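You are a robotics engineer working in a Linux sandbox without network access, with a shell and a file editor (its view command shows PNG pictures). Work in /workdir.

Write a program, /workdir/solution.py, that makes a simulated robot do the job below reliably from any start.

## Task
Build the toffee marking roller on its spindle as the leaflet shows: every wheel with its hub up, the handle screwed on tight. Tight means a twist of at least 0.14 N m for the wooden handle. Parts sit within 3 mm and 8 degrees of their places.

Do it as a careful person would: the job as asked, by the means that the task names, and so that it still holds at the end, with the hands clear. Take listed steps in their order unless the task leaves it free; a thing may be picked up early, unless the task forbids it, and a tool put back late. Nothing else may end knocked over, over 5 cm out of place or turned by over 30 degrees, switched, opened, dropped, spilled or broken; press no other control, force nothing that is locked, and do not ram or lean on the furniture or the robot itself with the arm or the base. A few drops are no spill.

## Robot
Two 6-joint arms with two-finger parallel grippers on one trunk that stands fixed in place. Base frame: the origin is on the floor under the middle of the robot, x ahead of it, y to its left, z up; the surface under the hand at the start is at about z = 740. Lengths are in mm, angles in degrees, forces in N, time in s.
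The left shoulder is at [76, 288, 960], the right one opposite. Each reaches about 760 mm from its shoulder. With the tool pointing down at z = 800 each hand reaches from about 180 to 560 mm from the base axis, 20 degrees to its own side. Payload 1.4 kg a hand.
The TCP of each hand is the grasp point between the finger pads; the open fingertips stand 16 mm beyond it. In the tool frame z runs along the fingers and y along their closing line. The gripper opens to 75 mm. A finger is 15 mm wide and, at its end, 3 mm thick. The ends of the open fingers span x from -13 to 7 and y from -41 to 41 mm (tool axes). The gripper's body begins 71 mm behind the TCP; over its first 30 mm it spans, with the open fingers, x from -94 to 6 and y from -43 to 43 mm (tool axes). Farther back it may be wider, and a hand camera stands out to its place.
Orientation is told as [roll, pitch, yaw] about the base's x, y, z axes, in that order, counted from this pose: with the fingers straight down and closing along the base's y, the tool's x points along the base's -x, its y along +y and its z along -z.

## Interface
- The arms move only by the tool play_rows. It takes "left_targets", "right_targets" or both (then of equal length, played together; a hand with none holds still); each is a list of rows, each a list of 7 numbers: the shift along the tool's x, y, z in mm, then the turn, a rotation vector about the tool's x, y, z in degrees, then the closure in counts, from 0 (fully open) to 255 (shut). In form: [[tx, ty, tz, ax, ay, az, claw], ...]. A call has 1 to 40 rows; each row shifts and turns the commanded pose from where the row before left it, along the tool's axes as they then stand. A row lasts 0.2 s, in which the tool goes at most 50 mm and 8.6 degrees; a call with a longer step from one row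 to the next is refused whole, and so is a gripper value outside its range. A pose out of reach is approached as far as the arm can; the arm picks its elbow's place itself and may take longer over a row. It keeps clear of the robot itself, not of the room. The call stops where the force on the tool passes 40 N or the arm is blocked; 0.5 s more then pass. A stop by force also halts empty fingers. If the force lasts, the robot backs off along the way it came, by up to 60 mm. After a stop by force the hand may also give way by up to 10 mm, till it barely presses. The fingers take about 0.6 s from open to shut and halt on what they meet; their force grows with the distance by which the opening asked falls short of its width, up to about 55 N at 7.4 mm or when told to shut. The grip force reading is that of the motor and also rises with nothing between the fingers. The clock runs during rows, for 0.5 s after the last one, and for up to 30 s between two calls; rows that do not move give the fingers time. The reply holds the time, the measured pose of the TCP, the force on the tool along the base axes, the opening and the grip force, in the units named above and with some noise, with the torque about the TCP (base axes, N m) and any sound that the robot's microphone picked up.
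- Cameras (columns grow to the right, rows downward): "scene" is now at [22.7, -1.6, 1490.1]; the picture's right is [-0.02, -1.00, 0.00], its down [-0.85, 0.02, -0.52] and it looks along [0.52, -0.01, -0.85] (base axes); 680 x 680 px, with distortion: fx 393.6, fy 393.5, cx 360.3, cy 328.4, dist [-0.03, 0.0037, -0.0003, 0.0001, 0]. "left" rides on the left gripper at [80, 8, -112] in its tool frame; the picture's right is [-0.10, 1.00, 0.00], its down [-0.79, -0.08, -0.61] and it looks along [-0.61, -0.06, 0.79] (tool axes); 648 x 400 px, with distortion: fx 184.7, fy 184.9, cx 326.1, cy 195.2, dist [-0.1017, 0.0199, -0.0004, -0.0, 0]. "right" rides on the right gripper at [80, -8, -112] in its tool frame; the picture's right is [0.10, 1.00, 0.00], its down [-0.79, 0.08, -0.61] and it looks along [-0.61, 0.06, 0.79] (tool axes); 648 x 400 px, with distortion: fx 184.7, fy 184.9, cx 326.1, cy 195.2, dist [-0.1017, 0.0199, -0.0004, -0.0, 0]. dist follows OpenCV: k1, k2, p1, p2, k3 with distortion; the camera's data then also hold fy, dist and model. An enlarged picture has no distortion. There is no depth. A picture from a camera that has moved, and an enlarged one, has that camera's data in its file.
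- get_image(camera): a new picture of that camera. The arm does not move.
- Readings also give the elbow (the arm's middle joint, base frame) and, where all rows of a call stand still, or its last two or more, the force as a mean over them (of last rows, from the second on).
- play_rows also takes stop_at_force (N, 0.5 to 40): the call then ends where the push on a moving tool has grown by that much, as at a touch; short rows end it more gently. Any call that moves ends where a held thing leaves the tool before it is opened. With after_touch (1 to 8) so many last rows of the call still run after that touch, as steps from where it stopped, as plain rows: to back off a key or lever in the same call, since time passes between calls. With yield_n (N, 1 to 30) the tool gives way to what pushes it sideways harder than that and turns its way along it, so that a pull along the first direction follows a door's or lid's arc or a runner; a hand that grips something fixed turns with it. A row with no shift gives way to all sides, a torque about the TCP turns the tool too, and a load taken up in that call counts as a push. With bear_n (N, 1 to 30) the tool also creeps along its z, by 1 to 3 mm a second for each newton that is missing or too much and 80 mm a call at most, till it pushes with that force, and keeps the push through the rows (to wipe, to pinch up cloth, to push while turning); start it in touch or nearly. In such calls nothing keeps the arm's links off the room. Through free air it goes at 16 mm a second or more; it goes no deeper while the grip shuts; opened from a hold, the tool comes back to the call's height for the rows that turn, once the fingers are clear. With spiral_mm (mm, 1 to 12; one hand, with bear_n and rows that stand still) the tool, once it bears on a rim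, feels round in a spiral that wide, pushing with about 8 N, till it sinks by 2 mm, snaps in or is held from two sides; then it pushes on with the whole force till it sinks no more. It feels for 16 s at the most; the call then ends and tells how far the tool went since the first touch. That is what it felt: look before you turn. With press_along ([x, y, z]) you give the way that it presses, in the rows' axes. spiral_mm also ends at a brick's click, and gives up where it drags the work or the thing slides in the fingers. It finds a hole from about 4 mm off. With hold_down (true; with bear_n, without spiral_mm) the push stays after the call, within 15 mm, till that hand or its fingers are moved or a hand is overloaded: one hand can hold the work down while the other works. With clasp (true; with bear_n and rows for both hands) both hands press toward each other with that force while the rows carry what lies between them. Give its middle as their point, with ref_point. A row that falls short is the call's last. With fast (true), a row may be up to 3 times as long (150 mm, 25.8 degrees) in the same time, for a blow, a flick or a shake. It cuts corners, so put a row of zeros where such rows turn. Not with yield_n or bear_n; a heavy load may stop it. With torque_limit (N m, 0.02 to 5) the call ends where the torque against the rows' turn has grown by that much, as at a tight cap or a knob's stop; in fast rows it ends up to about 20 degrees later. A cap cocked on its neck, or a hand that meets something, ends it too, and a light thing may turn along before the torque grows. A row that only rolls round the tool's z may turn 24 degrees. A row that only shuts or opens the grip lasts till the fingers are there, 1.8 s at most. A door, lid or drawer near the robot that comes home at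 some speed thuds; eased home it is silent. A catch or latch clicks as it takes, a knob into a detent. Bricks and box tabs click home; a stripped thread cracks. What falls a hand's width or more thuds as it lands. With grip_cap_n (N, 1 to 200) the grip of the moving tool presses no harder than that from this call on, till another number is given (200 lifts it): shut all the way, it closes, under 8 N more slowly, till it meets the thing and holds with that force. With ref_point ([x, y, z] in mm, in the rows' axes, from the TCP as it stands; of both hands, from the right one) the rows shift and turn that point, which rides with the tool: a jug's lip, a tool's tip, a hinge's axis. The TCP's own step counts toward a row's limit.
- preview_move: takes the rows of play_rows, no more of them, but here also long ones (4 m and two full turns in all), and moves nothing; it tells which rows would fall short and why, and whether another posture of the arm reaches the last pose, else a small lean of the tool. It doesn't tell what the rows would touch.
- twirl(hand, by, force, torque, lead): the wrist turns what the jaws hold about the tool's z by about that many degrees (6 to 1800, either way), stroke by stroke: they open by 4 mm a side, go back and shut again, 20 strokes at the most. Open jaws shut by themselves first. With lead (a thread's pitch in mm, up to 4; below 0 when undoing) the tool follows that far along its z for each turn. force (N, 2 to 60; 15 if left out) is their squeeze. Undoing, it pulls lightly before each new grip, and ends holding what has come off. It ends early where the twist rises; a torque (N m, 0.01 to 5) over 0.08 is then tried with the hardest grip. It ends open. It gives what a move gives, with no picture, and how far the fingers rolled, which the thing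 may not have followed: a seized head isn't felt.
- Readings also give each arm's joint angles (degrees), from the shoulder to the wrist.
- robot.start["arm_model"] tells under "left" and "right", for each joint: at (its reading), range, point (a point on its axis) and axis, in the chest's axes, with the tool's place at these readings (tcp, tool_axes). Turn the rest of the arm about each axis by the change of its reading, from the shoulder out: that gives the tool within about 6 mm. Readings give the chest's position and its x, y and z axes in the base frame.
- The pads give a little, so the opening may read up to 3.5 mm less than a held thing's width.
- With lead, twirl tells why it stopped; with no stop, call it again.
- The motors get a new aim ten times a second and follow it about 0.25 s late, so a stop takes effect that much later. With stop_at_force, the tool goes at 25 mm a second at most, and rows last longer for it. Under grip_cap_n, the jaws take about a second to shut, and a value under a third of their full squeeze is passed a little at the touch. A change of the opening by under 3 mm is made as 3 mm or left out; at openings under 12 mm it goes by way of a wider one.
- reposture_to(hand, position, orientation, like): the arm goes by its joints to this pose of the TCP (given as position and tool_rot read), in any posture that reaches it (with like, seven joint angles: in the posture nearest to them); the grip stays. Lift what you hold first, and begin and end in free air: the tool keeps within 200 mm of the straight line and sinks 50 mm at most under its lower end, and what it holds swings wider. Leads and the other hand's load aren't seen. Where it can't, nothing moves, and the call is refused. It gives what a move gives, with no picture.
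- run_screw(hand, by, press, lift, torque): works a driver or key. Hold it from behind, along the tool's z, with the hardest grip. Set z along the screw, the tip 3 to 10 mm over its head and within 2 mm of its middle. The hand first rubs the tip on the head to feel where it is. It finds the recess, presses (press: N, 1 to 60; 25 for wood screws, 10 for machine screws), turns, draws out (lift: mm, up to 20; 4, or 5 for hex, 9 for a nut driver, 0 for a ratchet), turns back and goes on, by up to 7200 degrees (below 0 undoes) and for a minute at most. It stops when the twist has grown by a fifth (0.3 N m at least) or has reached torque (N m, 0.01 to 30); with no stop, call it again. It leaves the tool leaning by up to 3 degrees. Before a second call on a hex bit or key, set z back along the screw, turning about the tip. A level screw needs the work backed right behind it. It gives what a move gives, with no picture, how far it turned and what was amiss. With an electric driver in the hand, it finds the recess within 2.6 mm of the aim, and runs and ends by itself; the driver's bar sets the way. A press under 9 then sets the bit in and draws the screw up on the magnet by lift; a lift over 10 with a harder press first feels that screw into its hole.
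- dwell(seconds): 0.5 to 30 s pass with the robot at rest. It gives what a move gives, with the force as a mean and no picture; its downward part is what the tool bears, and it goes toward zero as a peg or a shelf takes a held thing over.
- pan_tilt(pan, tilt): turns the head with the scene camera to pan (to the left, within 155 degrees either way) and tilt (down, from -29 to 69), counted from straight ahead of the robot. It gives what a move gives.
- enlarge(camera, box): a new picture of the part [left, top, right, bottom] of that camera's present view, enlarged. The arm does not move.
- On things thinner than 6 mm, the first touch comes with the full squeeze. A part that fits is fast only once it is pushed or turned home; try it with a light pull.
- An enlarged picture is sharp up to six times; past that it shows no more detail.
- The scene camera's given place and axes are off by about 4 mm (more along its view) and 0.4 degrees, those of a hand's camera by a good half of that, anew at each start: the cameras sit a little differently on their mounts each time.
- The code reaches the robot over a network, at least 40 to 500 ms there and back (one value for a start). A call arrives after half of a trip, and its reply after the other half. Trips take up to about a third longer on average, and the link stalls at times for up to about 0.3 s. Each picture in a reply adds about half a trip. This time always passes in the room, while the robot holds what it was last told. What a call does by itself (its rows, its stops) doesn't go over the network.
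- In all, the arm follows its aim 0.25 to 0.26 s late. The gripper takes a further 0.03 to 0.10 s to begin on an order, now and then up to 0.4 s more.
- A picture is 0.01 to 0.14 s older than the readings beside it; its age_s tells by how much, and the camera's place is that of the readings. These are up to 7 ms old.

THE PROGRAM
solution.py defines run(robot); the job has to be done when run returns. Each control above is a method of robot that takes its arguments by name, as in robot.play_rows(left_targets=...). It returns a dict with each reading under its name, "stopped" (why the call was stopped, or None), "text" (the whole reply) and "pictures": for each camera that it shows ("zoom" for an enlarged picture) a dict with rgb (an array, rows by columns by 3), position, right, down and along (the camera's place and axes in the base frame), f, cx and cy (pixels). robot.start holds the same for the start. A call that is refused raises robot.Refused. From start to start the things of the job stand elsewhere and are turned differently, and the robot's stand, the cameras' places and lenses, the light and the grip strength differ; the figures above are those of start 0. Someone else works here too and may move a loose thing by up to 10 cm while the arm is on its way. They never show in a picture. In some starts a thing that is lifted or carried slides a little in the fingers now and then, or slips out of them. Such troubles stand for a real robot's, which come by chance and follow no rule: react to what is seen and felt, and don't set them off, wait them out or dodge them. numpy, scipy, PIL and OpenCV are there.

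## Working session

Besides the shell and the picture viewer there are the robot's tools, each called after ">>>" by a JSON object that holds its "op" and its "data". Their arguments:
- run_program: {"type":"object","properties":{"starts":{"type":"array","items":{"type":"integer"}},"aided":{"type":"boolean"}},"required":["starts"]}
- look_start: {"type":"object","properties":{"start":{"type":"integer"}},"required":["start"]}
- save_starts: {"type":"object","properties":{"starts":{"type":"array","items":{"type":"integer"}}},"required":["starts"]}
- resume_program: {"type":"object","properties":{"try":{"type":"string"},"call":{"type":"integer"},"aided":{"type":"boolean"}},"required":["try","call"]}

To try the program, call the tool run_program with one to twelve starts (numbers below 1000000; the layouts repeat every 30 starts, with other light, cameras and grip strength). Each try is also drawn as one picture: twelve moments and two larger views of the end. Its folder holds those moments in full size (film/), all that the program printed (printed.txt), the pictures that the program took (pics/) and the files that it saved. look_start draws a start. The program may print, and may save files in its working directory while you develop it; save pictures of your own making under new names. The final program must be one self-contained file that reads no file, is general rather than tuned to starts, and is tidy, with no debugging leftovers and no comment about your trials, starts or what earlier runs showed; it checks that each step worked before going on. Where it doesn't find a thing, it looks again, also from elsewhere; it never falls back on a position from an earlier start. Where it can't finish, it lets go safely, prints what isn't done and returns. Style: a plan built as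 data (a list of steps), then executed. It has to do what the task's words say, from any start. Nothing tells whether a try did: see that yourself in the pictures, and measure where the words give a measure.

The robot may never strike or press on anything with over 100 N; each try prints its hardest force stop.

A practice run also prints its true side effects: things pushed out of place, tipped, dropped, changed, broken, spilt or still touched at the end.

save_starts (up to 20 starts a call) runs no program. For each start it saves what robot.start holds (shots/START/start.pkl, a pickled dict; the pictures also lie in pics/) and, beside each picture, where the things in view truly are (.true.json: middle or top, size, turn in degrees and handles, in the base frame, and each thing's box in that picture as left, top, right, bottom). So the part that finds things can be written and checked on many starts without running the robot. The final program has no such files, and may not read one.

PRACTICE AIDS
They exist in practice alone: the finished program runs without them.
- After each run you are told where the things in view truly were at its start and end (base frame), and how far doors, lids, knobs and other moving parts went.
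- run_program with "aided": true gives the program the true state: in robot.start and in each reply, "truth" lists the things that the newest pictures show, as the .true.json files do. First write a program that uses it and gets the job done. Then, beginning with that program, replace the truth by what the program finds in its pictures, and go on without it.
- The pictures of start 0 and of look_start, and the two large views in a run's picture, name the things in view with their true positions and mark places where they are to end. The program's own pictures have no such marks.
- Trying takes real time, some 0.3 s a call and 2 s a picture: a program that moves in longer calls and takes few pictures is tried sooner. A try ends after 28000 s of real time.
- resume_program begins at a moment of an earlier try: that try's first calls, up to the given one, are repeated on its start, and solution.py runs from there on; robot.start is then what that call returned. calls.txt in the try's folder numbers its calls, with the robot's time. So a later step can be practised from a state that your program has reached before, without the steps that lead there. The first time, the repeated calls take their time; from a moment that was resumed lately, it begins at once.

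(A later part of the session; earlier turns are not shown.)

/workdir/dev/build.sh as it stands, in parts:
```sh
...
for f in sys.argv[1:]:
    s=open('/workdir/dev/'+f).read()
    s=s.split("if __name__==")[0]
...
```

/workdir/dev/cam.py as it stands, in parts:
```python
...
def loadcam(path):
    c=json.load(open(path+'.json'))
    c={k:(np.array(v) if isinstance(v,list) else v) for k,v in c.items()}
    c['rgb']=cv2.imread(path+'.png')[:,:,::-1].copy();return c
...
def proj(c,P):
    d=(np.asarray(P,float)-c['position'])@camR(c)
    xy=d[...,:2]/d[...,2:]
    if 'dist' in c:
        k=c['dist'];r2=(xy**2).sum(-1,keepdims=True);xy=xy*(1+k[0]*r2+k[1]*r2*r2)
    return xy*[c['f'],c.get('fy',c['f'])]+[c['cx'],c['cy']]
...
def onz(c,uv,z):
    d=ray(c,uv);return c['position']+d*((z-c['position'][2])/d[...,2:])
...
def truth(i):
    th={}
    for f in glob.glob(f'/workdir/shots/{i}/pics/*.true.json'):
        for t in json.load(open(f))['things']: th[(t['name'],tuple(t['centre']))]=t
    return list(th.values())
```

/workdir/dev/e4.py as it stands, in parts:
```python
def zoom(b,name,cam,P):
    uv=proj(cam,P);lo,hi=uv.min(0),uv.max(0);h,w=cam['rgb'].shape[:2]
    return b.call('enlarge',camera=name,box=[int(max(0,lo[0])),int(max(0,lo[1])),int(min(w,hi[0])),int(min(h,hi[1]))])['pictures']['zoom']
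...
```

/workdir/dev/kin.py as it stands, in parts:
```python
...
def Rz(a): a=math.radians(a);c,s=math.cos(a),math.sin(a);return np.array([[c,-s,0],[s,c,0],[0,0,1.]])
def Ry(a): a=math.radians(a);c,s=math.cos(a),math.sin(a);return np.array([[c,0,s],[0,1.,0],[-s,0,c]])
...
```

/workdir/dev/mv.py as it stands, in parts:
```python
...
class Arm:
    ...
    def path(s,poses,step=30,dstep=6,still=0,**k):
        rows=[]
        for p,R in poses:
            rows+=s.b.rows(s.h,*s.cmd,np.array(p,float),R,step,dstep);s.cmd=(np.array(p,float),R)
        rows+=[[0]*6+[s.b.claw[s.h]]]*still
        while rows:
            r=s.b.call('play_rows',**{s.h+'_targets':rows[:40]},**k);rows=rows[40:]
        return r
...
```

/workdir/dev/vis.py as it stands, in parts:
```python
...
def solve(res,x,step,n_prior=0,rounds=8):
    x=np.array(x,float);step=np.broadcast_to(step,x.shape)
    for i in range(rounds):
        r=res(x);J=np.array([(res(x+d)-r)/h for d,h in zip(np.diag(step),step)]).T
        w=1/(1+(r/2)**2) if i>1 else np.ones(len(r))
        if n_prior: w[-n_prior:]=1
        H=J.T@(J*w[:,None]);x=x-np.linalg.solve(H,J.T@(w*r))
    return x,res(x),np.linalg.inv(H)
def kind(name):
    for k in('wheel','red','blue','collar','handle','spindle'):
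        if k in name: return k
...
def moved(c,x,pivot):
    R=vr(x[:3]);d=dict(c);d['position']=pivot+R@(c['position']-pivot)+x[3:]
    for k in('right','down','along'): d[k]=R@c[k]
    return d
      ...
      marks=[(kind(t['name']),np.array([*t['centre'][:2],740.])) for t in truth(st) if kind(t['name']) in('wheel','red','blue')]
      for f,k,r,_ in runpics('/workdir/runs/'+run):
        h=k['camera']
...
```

>>> {"op": "run_program", "data": {"starts": [1,2,5,9,11,14,16,18,22,29]}}

```text
start 1: the program ran to its end; ended at 13 s after 12 calls; force stops 0; side effects: none; picture: runs/008_start1/film.png
truly, at the start (base frame, mm): brass marking wheel middle [344.0, -163.0, 747.0], turned 127.0 degrees; long red spacer middle [511.0, -250.0, 753.0], turned -136.0 degrees; brass marking wheel middle [444.0, -154.0, 747.0], turned -138.0 degrees; short blue spacer middle [679.0, -297.0, 747.0], turned -149.0 degrees; brass marking wheel middle [555.0, 132.0, 747.0], turned -131.0 degrees; short blue spacer middle [365.0, -268.0, 747.0], turned -108.0 degrees; brass marking wheel middle [452.0, 34.0, 747.0], turned 57.0 degrees; long red spacer middle [464.0, -333.0, 753.0], turned -137.0 degrees; brass marking wheel middle [472.0, 324.0, 747.0], turned 118.0 degrees; steel collar middle [441.0, -282.0, 745.0], turned -4.0 degrees; wooden handle middle [607.0, -78.0, 752.0], turned -101.0 degrees; roller spindle middle [530.0, -50.0, 881.0], turned -90.0 degrees
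truly, at the end (base frame, mm): brass marking wheel middle [344.0, -163.0, 747.0], turned 127.0 degrees; long red spacer middle [511.0, -250.0, 753.0], turned -136.0 degrees; brass marking wheel middle [444.0, -154.0, 747.0], turned -138.0 degrees; short blue spacer middle [679.0, -297.0, 747.0], turned -149.0 degrees; brass marking wheel middle [555.0, 132.0, 747.0], turned -131.0 degrees; short blue spacer middle [365.0, -268.0, 747.0], turned -108.0 degrees; brass marking wheel middle [452.0, 34.0, 747.0], turned 57.0 degrees; long red spacer middle [464.0, -333.0, 753.0], turned -137.0 degrees; brass marking wheel middle [472.0, 324.0, 747.0], turned 118.0 degrees; steel collar middle [441.0, -282.0, 745.0], turned -4.0 degrees; wooden handle middle [607.0, -78.0, 752.0], turned -101.0 degrees; roller spindle middle [530.0, -50.0, 881.0], turned -90.0 degrees
grip left 255 0.0 39.9 2.1
grip right 255 0.0 40.2 7.6
[496. -48.] 2.338551

start 2: the program ran to its end; ended at 14 s after 12 calls; force stops 0; side effects: none; picture: runs/008_start2/film.png
truly, at the start (base frame, mm): brass marking wheel middle [492.0, 322.0, 747.0], turned 85.0 degrees; long red spacer middle [490.0, 33.0, 753.0], turned 40.0 degrees; brass marking wheel middle [370.0, -20.0, 747.0], turned -138.0 degrees; short blue spacer middle [681.0, -58.0, 747.0], turned 1.0 degrees; brass marking wheel middle [608.0, -121.0, 747.0], turned 171.0 degrees; short blue spacer middle [428.0, -110.0, 747.0], turned 68.0 degrees; brass marking wheel middle [598.0, 40.0, 747.0], turned 0.0 degrees; long red spacer middle [421.0, -392.0, 753.0], turned -126.0 degrees; brass marking wheel middle [423.0, 212.0, 747.0], turned -147.0 degrees; steel collar middle [371.0, -252.0, 745.0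], turned -103.0 degrees; wooden handle middle [516.0, -176.0, 752.0], turned -100.0 degrees; roller spindle middle [530.0, -50.0, 881.0], turned -90.0 degrees
truly, at the end (base frame, mm): brass marking wheel middle [492.0, 322.0, 747.0], turned 85.0 degrees; long red spacer middle [490.0, 33.0, 753.0], turned 40.0 degrees; brass marking wheel middle [370.0, -20.0, 747.0], turned -138.0 degrees; short blue spacer middle [681.0, -58.0, 747.0], turned 1.0 degrees; brass marking wheel middle [608.0, -121.0, 747.0], turned 171.0 degrees; short blue spacer middle [428.0, -110.0, 747.0], turned 68.0 degrees; brass marking wheel middle [598.0, 40.0, 747.0], turned 0.0 degrees; long red spacer middle [421.0, -392.0, 753.0], turned -126.0 degrees; brass marking wheel middle [423.0, 212.0, 747.0], turned -147.0 degrees; steel collar middle [371.0, -252.0, 745.0], turned -103.0 degrees; wooden handle middle [516.0, -176.0, 752.0], turned -100.0 degrees; roller spindle middle [530.0, -50.0, 881.0], turned -90.0 degrees
grip left 255 0.0 40.0 2.8
grip right 255 0.0 39.4 7.9
[516. -36.] 2.087218

start 5: the program ran to its end; ended at 13 s after 12 calls; force stops 0; side effects: none; picture: runs/008_start5/film.png
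truly, at the start (base frame, mm): brass marking wheel middle [440.0, 264.0, 747.0], turned -28.0 degrees; long red spacer middle [373.0, -125.0, 753.0], turned 27.0 degrees; brass marking wheel middle [288.0, 210.0, 747.0], turned -42.0 degrees; short blue spacer middle [547.0, -32.0, 747.0], turned -40.0 degrees; brass marking wheel middle [574.0, -150.0, 747.0], turned 115.0 degrees; short blue spacer middle [288.0, -325.0, 747.0], turned -81.0 degrees; brass marking wheel middle [465.0, -108.0, 747.0], turned -36.0 degrees; long red spacer middle [247.0, -72.0, 753.0], turned 90.0 degrees; brass marking wheel middle [431.0, 149.0, 747.0], turned 139.0 degrees; steel collar middle [343.0, 37.0, 745.0], turned -55.0 degrees; wooden handle middle [266.0, 40.0, 752.0], turned 71.0 degrees; roller spindle middle [430.0, 0.0, 881.0], turned -90.0 degrees
truly, at the end (base frame, mm): brass marking wheel middle [440.0, 264.0, 747.0], turned -28.0 degrees; long red spacer middle [373.0, -125.0, 753.0], turned 27.0 degrees; brass marking wheel middle [288.0, 210.0, 747.0], turned -42.0 degrees; short blue spacer middle [547.0, -32.0, 747.0], turned -40.0 degrees; brass marking wheel middle [574.0, -150.0, 747.0], turned 115.0 degrees; short blue spacer middle [288.0, -325.0, 747.0], turned -81.0 degrees; brass marking wheel middle [465.0, -108.0, 747.0], turned -36.0 degrees; long red spacer middle [247.0, -72.0, 753.0], turned 90.0 degrees; brass marking wheel middle [431.0, 149.0, 747.0], turned 139.0 degrees; steel collar middle [343.0, 37.0, 745.0], turned -55.0 degrees; wooden handle middle [266.0, 40.0, 752.0], turned 71.0 degrees; roller spindle middle [430.0, 0.0, 881.0], turned -90.0 degrees
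grip left 255 0.0 39.9 2.5
grip right 255 0.0 35.7 7.2
[404.   4.] 2.1882732

start 9: the program ran to its end; ended at 16 s after 12 calls; force stops 0; side effects: none; picture: runs/008_start9/film.png
truly, at the start (base frame, mm): brass marking wheel middle [493.0, 219.0, 747.0], turned 150.0 degrees; long red spacer middle [463.0, 52.0, 753.0], turned 104.0 degrees; brass marking wheel middle [419.0, 323.0, 747.0], turned -12.0 degrees; short blue spacer middle [501.0, -186.0, 747.0], turned -51.0 degrees; brass marking wheel middle [395.0, 119.0, 747.0], turned -5.0 degrees; short blue spacer middle [205.0, 2.0, 747.0], turned 163.0 degrees; brass marking wheel middle [503.0, -71.0, 747.0], turned -40.0 degrees; long red spacer middle [284.0, -12.0, 753.0], turned -164.0 degrees; brass marking wheel middle [253.0, 237.0, 747.0], turned -124.0 degrees; steel collar middle [279.0, -203.0, 745.0], turned 74.0 degrees; wooden handle middle [559.0, -262.0, 752.0], turned 168.0 degrees; roller spindle middle [380.0, 0.0, 881.0], turned -90.0 degrees
truly, at the end (base frame, mm): brass marking wheel middle [493.0, 219.0, 747.0], turned 150.0 degrees; long red spacer middle [463.0, 52.0, 753.0], turned 104.0 degrees; brass marking wheel middle [419.0, 323.0, 747.0], turned -12.0 degrees; short blue spacer middle [501.0, -186.0, 747.0], turned -51.0 degrees; brass marking wheel middle [395.0, 119.0, 747.0], turned -5.0 degrees; short blue spacer middle [205.0, 2.0, 747.0], turned 163.0 degrees; brass marking wheel middle [503.0, -71.0, 747.0], turned -40.0 degrees; long red spacer middle [284.0, -12.0, 753.0], turned -164.0 degrees; brass marking wheel middle [253.0, 237.0, 747.0], turned -124.0 degrees; steel collar middle [279.0, -203.0, 745.0], turned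 74.0 degrees; wooden handle middle [559.0, -262.0, 752.0], turned 168.0 degrees; roller spindle middle [380.0, 0.0, 881.0], turned -90.0 degrees
grip left 255 0.0 40.5 2.5
grip right 255 0.0 42.7 8.0
[364.  -4.] 2.049791

start 11: the program ran to its end; ended at 13 s after 12 calls; force stops 0; side effects: none; picture: runs/008_start11/film.png
truly, at the start (base frame, mm): brass marking wheel middle [335.0, -115.0, 747.0], turned 65.0 degrees; long red spacer middle [598.0, -81.0, 753.0], turned -157.0 degrees; brass marking wheel middle [382.0, 136.0, 747.0], turned 64.0 degrees; short blue spacer middle [553.0, -13.0, 747.0], turned -165.0 degrees; brass marking wheel middle [554.0, 204.0, 747.0], turned 105.0 degrees; short blue spacer middle [295.0, -230.0, 747.0], turned -118.0 degrees; brass marking wheel middle [315.0, 281.0, 747.0], turned -72.0 degrees; long red spacer middle [547.0, 74.0, 753.0], turned -57.0 degrees; brass marking wheel middle [321.0, 25.0, 747.0], turned -136.0 degrees; steel collar middle [685.0, -95.0, 745.0], turned -88.0 degrees; wooden handle middle [238.0, 138.0, 752.0], turned 135.0 degrees; roller spindle middle [430.0, 0.0, 881.0], turned -90.0 degrees
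truly, at the end (base frame, mm): brass marking wheel middle [335.0, -115.0, 747.0], turned 65.0 degrees; long red spacer middle [598.0, -81.0, 753.0], turned -157.0 degrees; brass marking wheel middle [382.0, 136.0, 747.0], turned 64.0 degrees; short blue spacer middle [553.0, -13.0, 747.0], turned -165.0 degrees; brass marking wheel middle [554.0, 204.0, 747.0], turned 105.0 degrees; short blue spacer middle [295.0, -230.0, 747.0], turned -118.0 degrees; brass marking wheel middle [315.0, 281.0, 747.0], turned -72.0 degrees; long red spacer middle [547.0, 74.0, 753.0], turned -57.0 degrees; brass marking wheel middle [321.0, 25.0, 747.0], turned -136.0 degrees; steel collar middle [685.0, -95.0, 745.0], turned -88.0 degrees; wooden handle middle [238.0, 138.0, 752.0], turned 135.0 degrees; roller spindle middle [430.0, 0.0, 881.0], turned -90.0 degrees
grip left 255 0.0 39.4 2.1
grip right 255 0.0 43.5 7.2
[408.  12.] 2.2219718

start 14: the program ran to its end; ended at 14 s after 12 calls; force stops 0; side effects: none; picture: runs/008_start14/film.png
truly, at the start (base frame, mm): brass marking wheel middle [261.0, -75.0, 747.0], turned 17.0 degrees; long red spacer middle [390.0, -92.0, 753.0], turned -139.0 degrees; brass marking wheel middle [399.0, 202.0, 747.0], turned 88.0 degrees; short blue spacer middle [347.0, -189.0, 747.0], turned 137.0 degrees; brass marking wheel middle [452.0, 118.0, 747.0], turned -110.0 degrees; short blue spacer middle [457.0, -142.0, 747.0], turned -80.0 degrees; brass marking wheel middle [314.0, 132.0, 747.0], turned -161.0 degrees; long red spacer middle [223.0, -189.0, 753.0], turned -57.0 degrees; brass marking wheel middle [294.0, 231.0, 747.0], turned -143.0 degrees; steel collar middle [459.0, -238.0, 745.0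], turned -22.0 degrees; wooden handle middle [488.0, -26.0, 752.0], turned -50.0 degrees; roller spindle middle [380.0, 0.0, 881.0], turned -90.0 degrees
truly, at the end (base frame, mm): brass marking wheel middle [261.0, -75.0, 747.0], turned 17.0 degrees; long red spacer middle [390.0, -92.0, 753.0], turned -139.0 degrees; brass marking wheel middle [399.0, 202.0, 747.0], turned 88.0 degrees; short blue spacer middle [347.0, -189.0, 747.0], turned 137.0 degrees; brass marking wheel middle [452.0, 118.0, 747.0], turned -110.0 degrees; short blue spacer middle [457.0, -142.0, 747.0], turned -80.0 degrees; brass marking wheel middle [314.0, 132.0, 747.0], turned -161.0 degrees; long red spacer middle [223.0, -189.0, 753.0], turned -57.0 degrees; brass marking wheel middle [294.0, 231.0, 747.0], turned -143.0 degrees; steel collar middle [459.0, -238.0, 745.0], turned -22.0 degrees; wooden handle middle [488.0, -26.0, 752.0], turned -50.0 degrees; roller spindle middle [380.0, 0.0, 881.0], turned -90.0 degrees
grip left 255 0.0 42.9 2.2
grip right 255 0.0 43.2 7.2
[368.   8.] 2.092451

start 16: the program ran to its end; ended at 12 s after 12 calls; force stops 0; side effects: none; picture: runs/008_start16/film.png
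truly, at the start (base frame, mm): brass marking wheel middle [573.0, -129.0, 747.0], turned -147.0 degrees; long red spacer middle [412.0, -219.0, 753.0], turned 145.0 degrees; brass marking wheel middle [539.0, 222.0, 747.0], turned 71.0 degrees; short blue spacer middle [461.0, 98.0, 747.0], turned 165.0 degrees; brass marking wheel middle [423.0, 178.0, 747.0], turned 105.0 degrees; short blue spacer middle [650.0, -159.0, 747.0], turned -53.0 degrees; brass marking wheel middle [443.0, 284.0, 747.0], turned -111.0 degrees; long red spacer middle [479.0, -105.0, 753.0], turned 157.0 degrees; brass marking wheel middle [479.0, -2.0, 747.0], turned 21.0 degrees; steel collar middle [407.0, -82.0, 745.0], turned -53.0 degrees; wooden handle middle [421.0, -278.0, 752.0], turned -18.0 degrees; roller spindle middle [580.0, 0.0, 881.0], turned -90.0 degrees
truly, at the end (base frame, mm): brass marking wheel middle [573.0, -129.0, 747.0], turned -147.0 degrees; long red spacer middle [412.0, -219.0, 753.0], turned 145.0 degrees; brass marking wheel middle [539.0, 222.0, 747.0], turned 71.0 degrees; short blue spacer middle [461.0, 98.0, 747.0], turned 165.0 degrees; brass marking wheel middle [423.0, 178.0, 747.0], turned 105.0 degrees; short blue spacer middle [650.0, -159.0, 747.0], turned -53.0 degrees; brass marking wheel middle [443.0, 284.0, 747.0], turned -111.0 degrees; long red spacer middle [479.0, -105.0, 753.0], turned 157.0 degrees; brass marking wheel middle [479.0, -2.0, 747.0], turned 21.0 degrees; steel collar middle [407.0, -82.0, 745.0], turned -53.0 degrees; wooden handle middle [421.0, -278.0, 752.0], turned -18.0 degrees
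grip left 255 0.0 40.9 1.9
grip right 255 0.0 40.6 6.7
[552.   0.] 2.2446344

start 18: the program ran to its end; ended at 14 s after 12 calls; force stops 0; side effects: none; picture: runs/008_start18/film.png
truly, at the start (base frame, mm): brass marking wheel middle [544.0, -238.0, 747.0], turned 99.0 degrees; long red spacer middle [753.0, 38.0, 753.0], turned -4.0 degrees; brass marking wheel middle [391.0, 101.0, 747.0], turned 148.0 degrees; short blue spacer middle [409.0, -199.0, 747.0], turned -106.0 degrees; brass marking wheel middle [539.0, 111.0, 747.0], turned -53.0 degrees; short blue spacer middle [459.0, -246.0, 747.0], turned -8.0 degrees; brass marking wheel middle [432.0, -39.0, 747.0], turned -169.0 degrees; long red spacer middle [664.0, -24.0, 753.0], turned 172.0 degrees; brass marking wheel middle [565.0, 249.0, 747.0], turned 48.0 degrees; steel collar middle [708.0, -162.0, 745.0], turned 147.0 degrees; wooden handle middle [678.0, -230.0, 752.0], turned -24.0 degrees; roller spindle middle [580.0, -100.0, 881.0], turned -90.0 degrees
truly, at the end (base frame, mm): brass marking wheel middle [544.0, -238.0, 747.0], turned 99.0 degrees; long red spacer middle [753.0, 38.0, 753.0], turned -4.0 degrees; brass marking wheel middle [391.0, 101.0, 747.0], turned 148.0 degrees; short blue spacer middle [409.0, -199.0, 747.0], turned -106.0 degrees; brass marking wheel middle [539.0, 111.0, 747.0], turned -53.0 degrees; short blue spacer middle [459.0, -246.0, 747.0], turned -8.0 degrees; brass marking wheel middle [432.0, -39.0, 747.0], turned -169.0 degrees; long red spacer middle [664.0, -24.0, 753.0], turned 172.0 degrees; brass marking wheel middle [565.0, 249.0, 747.0], turned 48.0 degrees; steel collar middle [708.0, -162.0, 745.0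], turned 147.0 degrees; wooden handle middle [678.0, -230.0, 752.0], turned -24.0 degrees; setting fridge door middle [288.0, 704.0, 998.0], turned to 0.0 degrees (shut 0.0, open 100.0)
truly, parts that move: setting fridge door turns from 0 (shut) to 100 (open) degrees: 0 at the start, 0 to 0 on the way, 0 at the end
grip left 255 0.0 36.9 2.3
grip right 255 0.0 35.7 7.7
[548. -84.] 2.162808

start 22: the program ran to its end; ended at 12 s after 12 calls; force stops 0; side effects: none; picture: runs/008_start22/film.png
truly, at the start (base frame, mm): brass marking wheel middle [320.0, 239.0, 747.0], turned 126.0 degrees; long red spacer middle [251.0, -103.0, 753.0], turned 53.0 degrees; brass marking wheel middle [343.0, 344.0, 747.0], turned 111.0 degrees; short blue spacer middle [533.0, 1.0, 747.0], turned 104.0 degrees; brass marking wheel middle [519.0, -111.0, 747.0], turned 70.0 degrees; short blue spacer middle [362.0, -218.0, 747.0], turned 20.0 degrees; brass marking wheel middle [495.0, 283.0, 747.0], turned -89.0 degrees; long red spacer middle [356.0, -106.0, 753.0], turned 48.0 degrees; brass marking wheel middle [343.0, 132.0, 747.0], turned 22.0 degrees; steel collar middle [242.0, -243.0, 745.0], turned 126.0 degrees; wooden handle middle [309.0, -111.0, 752.0], turned 79.0 degrees; roller spindle middle [380.0, 0.0, 881.0], turned -90.0 degrees
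truly, at the end (base frame, mm): brass marking wheel middle [320.0, 239.0, 747.0], turned 126.0 degrees; long red spacer middle [251.0, -103.0, 753.0], turned 53.0 degrees; brass marking wheel middle [343.0, 344.0, 747.0], turned 111.0 degrees; short blue spacer middle [533.0, 1.0, 747.0], turned 104.0 degrees; brass marking wheel middle [519.0, -111.0, 747.0], turned 70.0 degrees; short blue spacer middle [362.0, -218.0, 747.0], turned 20.0 degrees; brass marking wheel middle [495.0, 283.0, 747.0], turned -89.0 degrees; long red spacer middle [356.0, -106.0, 753.0], turned 48.0 degrees; brass marking wheel middle [343.0, 132.0, 747.0], turned 22.0 degrees; steel collar middle [242.0, -243.0, 745.0], turned 126.0 degrees; wooden handle middle [309.0, -111.0, 752.0], turned 79.0 degrees; roller spindle middle [380.0, 0.0, 881.0], turned -90.0 degrees
grip left 255 0.0 44.1 2.0
grip right 255 0.0 41.0 6.7
[356.   0.] 2.2376037

start 29: the program ran to its end; ended at 12 s after 12 calls; force stops 0; side effects: none; picture: runs/008_start29/film.png
truly, at the start (base frame, mm): brass marking wheel middle [405.0, 115.0, 747.0], turned -2.0 degrees; long red spacer middle [532.0, -277.0, 753.0], turned -117.0 degrees; brass marking wheel middle [374.0, 283.0, 747.0], turned -136.0 degrees; short blue spacer middle [362.0, -217.0, 747.0], turned 178.0 degrees; brass marking wheel middle [486.0, -133.0, 747.0], turned -162.0 degrees; short blue spacer middle [601.0, -95.0, 747.0], turned -68.0 degrees; brass marking wheel middle [660.0, -5.0, 747.0], turned 32.0 degrees; long red spacer middle [425.0, -210.0, 753.0], turned 6.0 degrees; brass marking wheel middle [597.0, 213.0, 747.0], turned -2.0 degrees; steel collar middle [382.0, -25.0, 745.0], turned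 -48.0 degrees; wooden handle middle [428.0, -405.0, 752.0], turned 19.0 degrees
truly, at the end (base frame, mm): brass marking wheel middle [405.0, 115.0, 747.0], turned -2.0 degrees; long red spacer middle [532.0, -277.0, 753.0], turned -117.0 degrees; brass marking wheel middle [374.0, 283.0, 747.0], turned -136.0 degrees; short blue spacer middle [362.0, -217.0, 747.0], turned 178.0 degrees; brass marking wheel middle [486.0, -133.0, 747.0], turned -162.0 degrees; short blue spacer middle [601.0, -95.0, 747.0], turned -68.0 degrees; brass marking wheel middle [660.0, -5.0, 747.0], turned 32.0 degrees; long red spacer middle [425.0, -210.0, 753.0], turned 6.0 degrees; brass marking wheel middle [597.0, 213.0, 747.0], turned -2.0 degrees; steel collar middle [382.0, -25.0, 745.0], turned -48.0 degrees; wooden handle middle [428.0, -405.0, 752.0], turned 19.0 degrees; roller spindle middle [530.0, -50.0, 881.0], turned -90.0 degrees
grip left 255 0.0 39.4 2.2
grip right 255 0.0 36.2 7.1
[500. -48.] 2.2394128
```

```bash
cd /workdir/runs; ls 008_start1/pics | grep png | tr '\n' ' '; python3 -c "
import cv2,numpy as np,glob
def pad(im,w,h):
    s=min(w/im.shape[1],h/im.shape[0]);im=cv2.resize(im,None,fx=s,fy=s,interpolation=cv2.INTER_AREA);o=np.zeros((h,w,3),np.uint8);o[:im.shape[0],:im.shape[1]]=im[:h,:w];return o
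rows=[]
for i in (1,2,9,18):
    fs=sorted(glob.glob(f'008_start{i}/pics/*zoom.png'));print([cv2.imread(f).shape for f in fs])
    rows.append(np.hstack([pad(cv2.imread(f),460,460) for f in fs]))
cv2.imwrite('/tmp/a.png',np.vstack(rows[1:]))"
```

```text
000_left.png 000_right.png 000_scene.png 010_scene.png 011_zoom.png 012_zoom.png 013_zoom.png 014_zoom.png [(680, 680, 3), (680, 680, 3), (680, 680, 3), (680, 680, 3)]
[(680, 680, 3), (680, 680, 3), (680, 680, 3), (680, 680, 3)]
[(680, 680, 3), (680, 680, 3), (680, 680, 3), (680, 680, 3)]
[(680, 680, 3), (680, 680, 3), (680, 680, 3), (680, 680, 3)]
```

View /tmp/a.png

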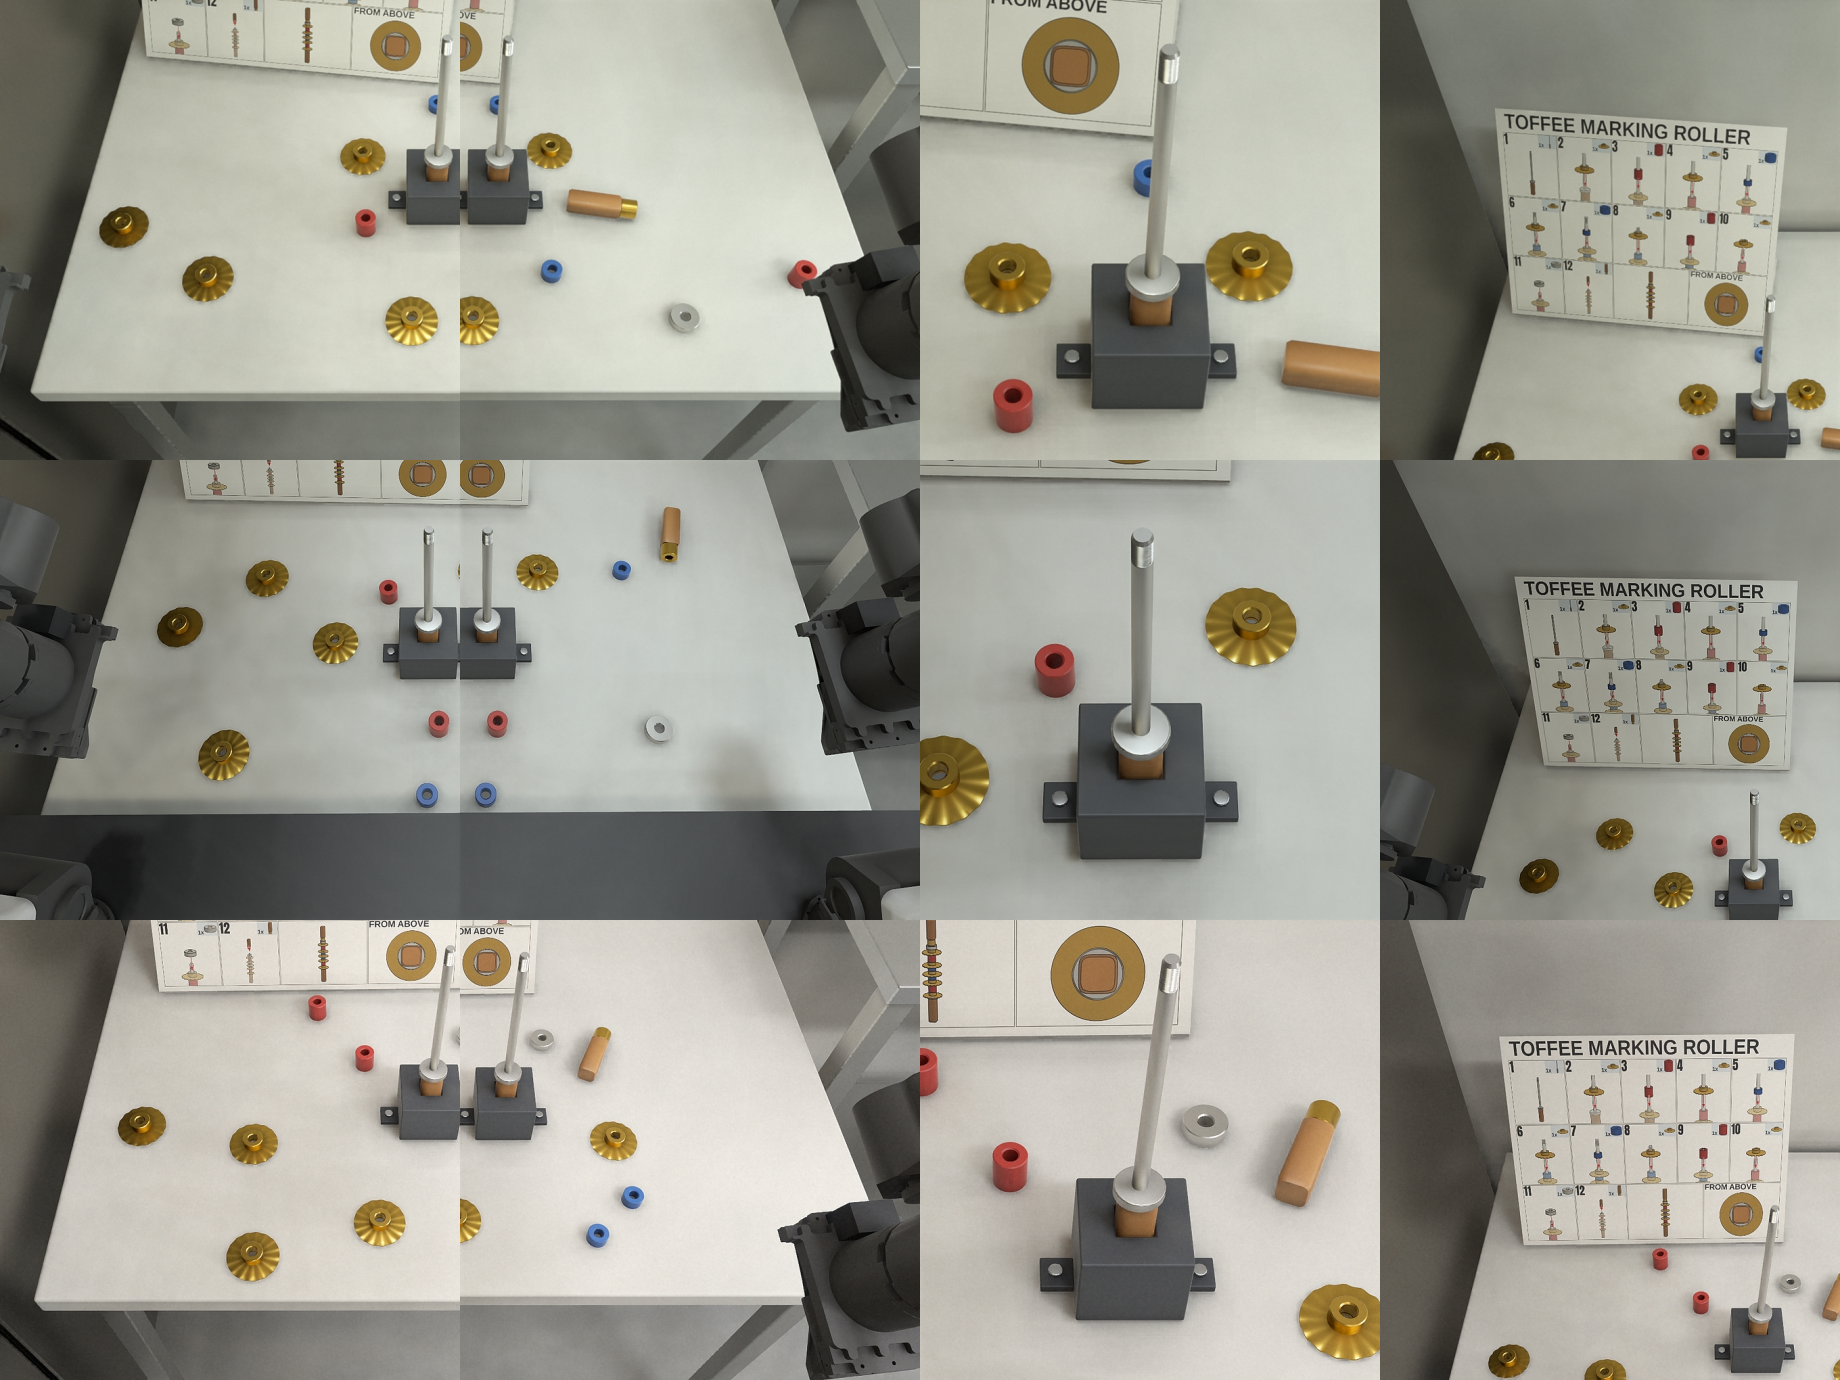

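```bash
cd /workdir/dev; cat > fit.py <<'E'
from vis import *
from scipy.spatial import ConvexHull
from scipy.ndimage import map_coordinates
EYE=np.eye(3)
def circle(r,z,n=36):
    a=np.arange(n)*2*np.pi/n
    return np.c_[r*np.cos(a),r*np.sin(a),np.full(n,z)]
def square(half,fillet,z):
    c=circle(fillet,z,16)@Rz(11.25).T
    return c+np.sign(c)*[half-fillet,half-fillet,0]
class Solid:
    def __init__(s,*rings):
        s.pts=np.vstack(rings).astype(float);s.planes=np.unique(ConvexHull(s.pts).equations.round(5),axis=0)
    def hides(s,X,eye,grow):
        A,b=s.planes[:,:3],s.planes[:,3]
        den=(eye-X)@A.T;den=np.where(abs(den)<1e-9,1e-9,den);t=(grow-X@A.T-b)/den
        return np.where(den<0,t,0).max(1).clip(0)<np.where(den>0,t,1).min(1).clip(None,1)
def lathe(*prof): return Solid(*[circle(r,z) for r,z in prof])
def cuboid(xs,ys,zs): return Solid([[x,y,z] for x in xs for y in ys for z in zs])
class Shape:
    def __init__(s,solids,rims=(),lines=()):
        s.solids=solids;s.rims=rims;s.lines=lines;s.pts=np.vstack([o.pts for o in solids])
    def edges(s,c,R,p,screens=(),spacing=4):
        "points on the visible outline in the shape's frame, and the picture normals there"
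        eye=R.T@(c['position']-p);pr=lambda X:proj(c,X@R.T+p);A=[];B=[]
        for o in s.solids:
            h=o.pts[cv2.convexHull(pr(o.pts).astype(np.float32),returnPoints=False)[:,0]];A.append(h);B.append(np.roll(h,-1,0))
        for r,z,up,whole in s.rims:
            if (eye[2]-z)*up>0:
                h=circle(r,z);keep=np.full(len(h),True) if whole else h[:,:2]@eye[:2]>r*r
                A.append(h[keep]);B.append(np.roll(h,-1,0)[keep])
        for a,b in s.lines: A.append([a]);B.append([b])
        A,B=np.vstack(A),np.vstack(B);d=pr(B)-pr(A);L=np.linalg.norm(d,axis=1)+1e-9;cum=np.r_[0,np.cumsum(L)]
        at=np.arange(.5,cum[-1],max(spacing,cum[-1]/400));i=np.searchsorted(cum,at)-1
        X=A[i]+(B-A)[i]*((at-cum[i])/L[i])[:,None];n=d[i][:,::-1]*[1,-1]/L[i][:,None]
        uv=pr(X);h,w=c['rgb'].shape[:2]
        ok=(uv>3).all(1)&(uv<[w-4,h-4]).all(1);total=ok.copy()|True
        for o in s.solids:
            hid=o.hides(X,eye,-.25);ok&=~hid;total&=~hid
        W=X@R.T+p
        for o,Ro,po,grow in screens: ok&=~o.hides((W-po)@Ro,Ro.T@(c['position']-po),grow)
        return X[ok],n[ok],ok.sum()/max(1,total.sum())
def gradients(c,sigma=1.0):
    if 'grad' not in c:
        f=cv2.GaussianBlur(c['rgb'].astype(np.float32),(0,0),sigma)
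        gx,gy=cv2.Sobel(f,-1,1,0)/8,cv2.Sobel(f,-1,0,1)/8
        c['grad']=np.dstack([(gx*gx).mean(2),(gx*gy).mean(2),(gy*gy).mean(2)])
        c['noise']=float(np.sqrt(np.percentile(c['grad'][...,0]+c['grad'][...,2],30)))
    return c['grad']
def across(c,uv,n):
    "edge strength across the normals n at the pixels uv (points by trials by 2)"
    g=cv2.remap(gradients(c),uv[...,0].astype(np.float32),uv[...,1].astype(np.float32),cv2.INTER_CUBIC)
    nx,ny=n[:,:1],n[:,1:]
    a=g[...,0]*nx*nx+2*g[...,1]*nx*ny+g[...,2]*ny*ny
    return np.sqrt(np.maximum(a-1.5*(g[...,0]+g[...,2]-a),0))
def firm(c,g): return g*g/(g*g+max(2.5,3*c['noise'])**2)
def slide(c,uv,n,reach,step=1.):
    "the picture shift that lays the outline best on edges"
    r=np.arange(-reach,reach+step/2,step);S=np.stack(np.meshgrid(r,r),-1).reshape(-1,2)
    k=max(1,len(uv)//90);uv,n=uv[::k],n[::k]
    sc=np.concatenate([firm(c,across(c,uv[:,None]+s,n)).mean(0) for s in np.array_split(S,len(S)//20000+1)])
    return S[sc.argmax()],sc.max()
def snap(c,uv,n,reach):
    t=np.arange(-reach,reach+.01,.5);g=across(c,uv[:,None]+t[:,None]*n[:,None],n)
    peak=np.zeros_like(g,bool);peak[:,1:-1]=(g[:,1:-1]>=g[:,:-2])&(g[:,1:-1]>g[:,2:])
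    val=np.sqrt(g)*firm(c,g)*peak/(1+(t/reach)**2*2);j=val.argmax(1).clip(1,len(t)-2);i=np.arange(len(g))
    a,b,d=g[i,j-1],g[i,j],g[i,j+1]
    off=t[j]+.25*(a-d)/np.minimum(a-2*b+d,-1e-6)
    return np.where(peak[i,j],off,0),firm(c,b)*peak[i,j]
def refine(views,shape,place,sigma,reaches=(5,3,2,2),x=None,screens=()):
    "fits the parameters of place(x)->(R,p), each with prior sigma about 0; gives x, share of the outline on edges, share in sight, covariance"
    sigma=np.array(sigma,float);x=np.zeros(len(sigma)) if x is None else np.array(x,float);H=np.diag(sigma**-2);score=seen=0
    for reach in reaches:
        R,p=place(x);Js=[];es=[];ws=[];seen=0
        for c in views:
            X,n,part=shape.edges(c,R,p,screens);seen=max(seen,part)
            if len(X)<6: continue
            uv=proj(c,X@R.T+p);e,w=snap(c,uv,n,reach);J=[]
            for d in np.eye(len(x))*.05:
                R2,p2=place(x+d);J.append(((proj(c,X@R2.T+p2)-uv)*n).sum(1)/.05)
            Js.append(np.array(J).T);es.append(e);ws.append(w)
        if not Js: return x,0,0,np.diag(sigma**2)
        J,e,w=np.vstack(Js),np.concatenate(es),np.concatenate(ws);dx=np.zeros(len(x))
        for _ in range(5):
            u=w/(1+((e-J@dx)/(.3*reach))**2)/1.5**2
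            H=J.T@(J*u[:,None])+np.diag(sigma**-2);dx=np.linalg.solve(H,J.T@(u*e)-x/sigma**2)
        x=x+dx;score=np.mean(w*np.exp(-.5*((e-J@dx)/1.2)**2))
    return x,score,seen,np.linalg.inv(H)
def draw(im,c,shape,R,p,screens=(),col=(0,255,0),k=1,o=(0,0)):
    X,n,_=shape.edges(c,R,p,screens)
    for u in ((proj(c,X@R.T+p)-o)+.5)*k-.5: cv2.circle(im,(int(round(u[0])),int(round(u[1]))),1 if k>1 else 0,col,-1)
def ring(r,h): return Shape([lathe((r,0),(r,h))],[(r,h,1,False),(5.6,h,1,True),(r,0,-1,False),(5.6,0,-1,True)])
SHAPES={'red':ring(11.5,26),'blue':ring(11.5,14),'collar':ring(15,11),
 'wheel':Shape([lathe((27.5,0),(27.5,1),(11,4)),lathe((11,4),(11,14))],[(11,14,1,False),(5.6,14,1,True),(5.6,0,-1,True)]),
 'handle':Shape([lathe((11,0),(11,18)),Solid(square(12,4,18),square(12,4,82))],[(11,0,-1,False),(5.2,0,-1,True)])}
STAND=Shape([cuboid((-35,35),(-35,35),(0,56)),lathe((15,89),(15,94)),lathe((5,94),(5,268.5),(3.5,270))],[(15,94,1,False)],[((-35,-35,56),(-35,35,56))])
def lying(yaw): return Rz(yaw)@Ry(90)
E
cat > /tmp/t.py <<'E'
import sys;sys.path.insert(0,'/workdir/dev')
from fit import *
tiles=[]
for f,names in (('004_start0/pics/010_zoom',('handle','red')),('004_start0/pics/009_zoom',('collar','blue')),('008_start9/pics/013_zoom',('wheel','spindle'))):
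    c=loadcam('/workdir/runs/'+f);st=int(f.split('start')[1].split('/')[0])
    for nm in names:
        ts=[t for t in truth(st) if kind(t['name'])==nm]
        t=min(ts,key=lambda t:np.linalg.norm(proj(c,t['centre'])-340))
        p=np.array([*t['centre'][:2],740.]);R=EYE;sh=SHAPES.get(nm,STAND)
        if nm=='handle': R=lying(-22);p=np.array(t['centre'])-R[:,2]*41
        X,n,_=sh.edges(c,R,p);uv=proj(c,X@R.T+p);s,sc=slide(c,uv,n,40)
        m=p+R@X.mean(0);p=p+onz(c,proj(c,m)+s,m[2])-m
        x,score,seen,C=refine([c],sh,lambda x:(Rz(x[2])@R,p+[x[0],x[1],0]),[10,10,20 if nm=='handle' else .01],(8,5,3,2,2))
        R=Rz(x[2])@R;p=p+[x[0],x[1],0];print(nm,s,round(sc,2),x,round(score,2),p-t['centre'],t['yaw'])
        m=proj(c,p+R@sh.pts.mean(0));h=340 if nm=='spindle' else 160 if nm=='handle' else 85 if nm=='wheel' else 68;k=680/(2*h);o=np.round(m-h).clip(0,680-2*h).astype(int)
        im=cv2.resize(c['rgb'][o[1]:o[1]+2*h,o[0]:o[0]+2*h,::-1],(680,680),interpolation=cv2.INTER_CUBIC);draw(im,c,sh,R,p,k=k+1e-3,o=o);tiles.append(im)
cv2.imwrite('/tmp/a.png',np.vstack([np.hstack(tiles[:3]),np.hstack(tiles[3:])]))
E
python3 /tmp/t.py
```

```text
handle [-39. -23.] 0.28 [-0.2 -0.5  1. ] 0.19 [-29.4  27.1  -0. ] 133.0
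red [5. 6.] 0.93 [ 0.3 -0.4  0. ] 0.72 [ -2.2  -1.9 -13. ] -33.0
collar [11.  8.] 0.6 [ 0.3 -0.6 -0. ] 0.51 [-4.1 -4.6 -5. ] -147.0
blue [9. 9.] 0.94 [ 0.6 -0.2 -0. ] 0.76 [-3.9 -3.1 -7. ] -19.0
wheel [-4. -8.] 0.51 [ 0.4 -0.3 -0. ] 0.4 [ 4.4  1.3 -7. ] -40.0
spindle [ -1. -14.] 0.76 [ 0.9 -0.   0. ] 0.59 [   6.5    0.3 -141. ] -90.0
```

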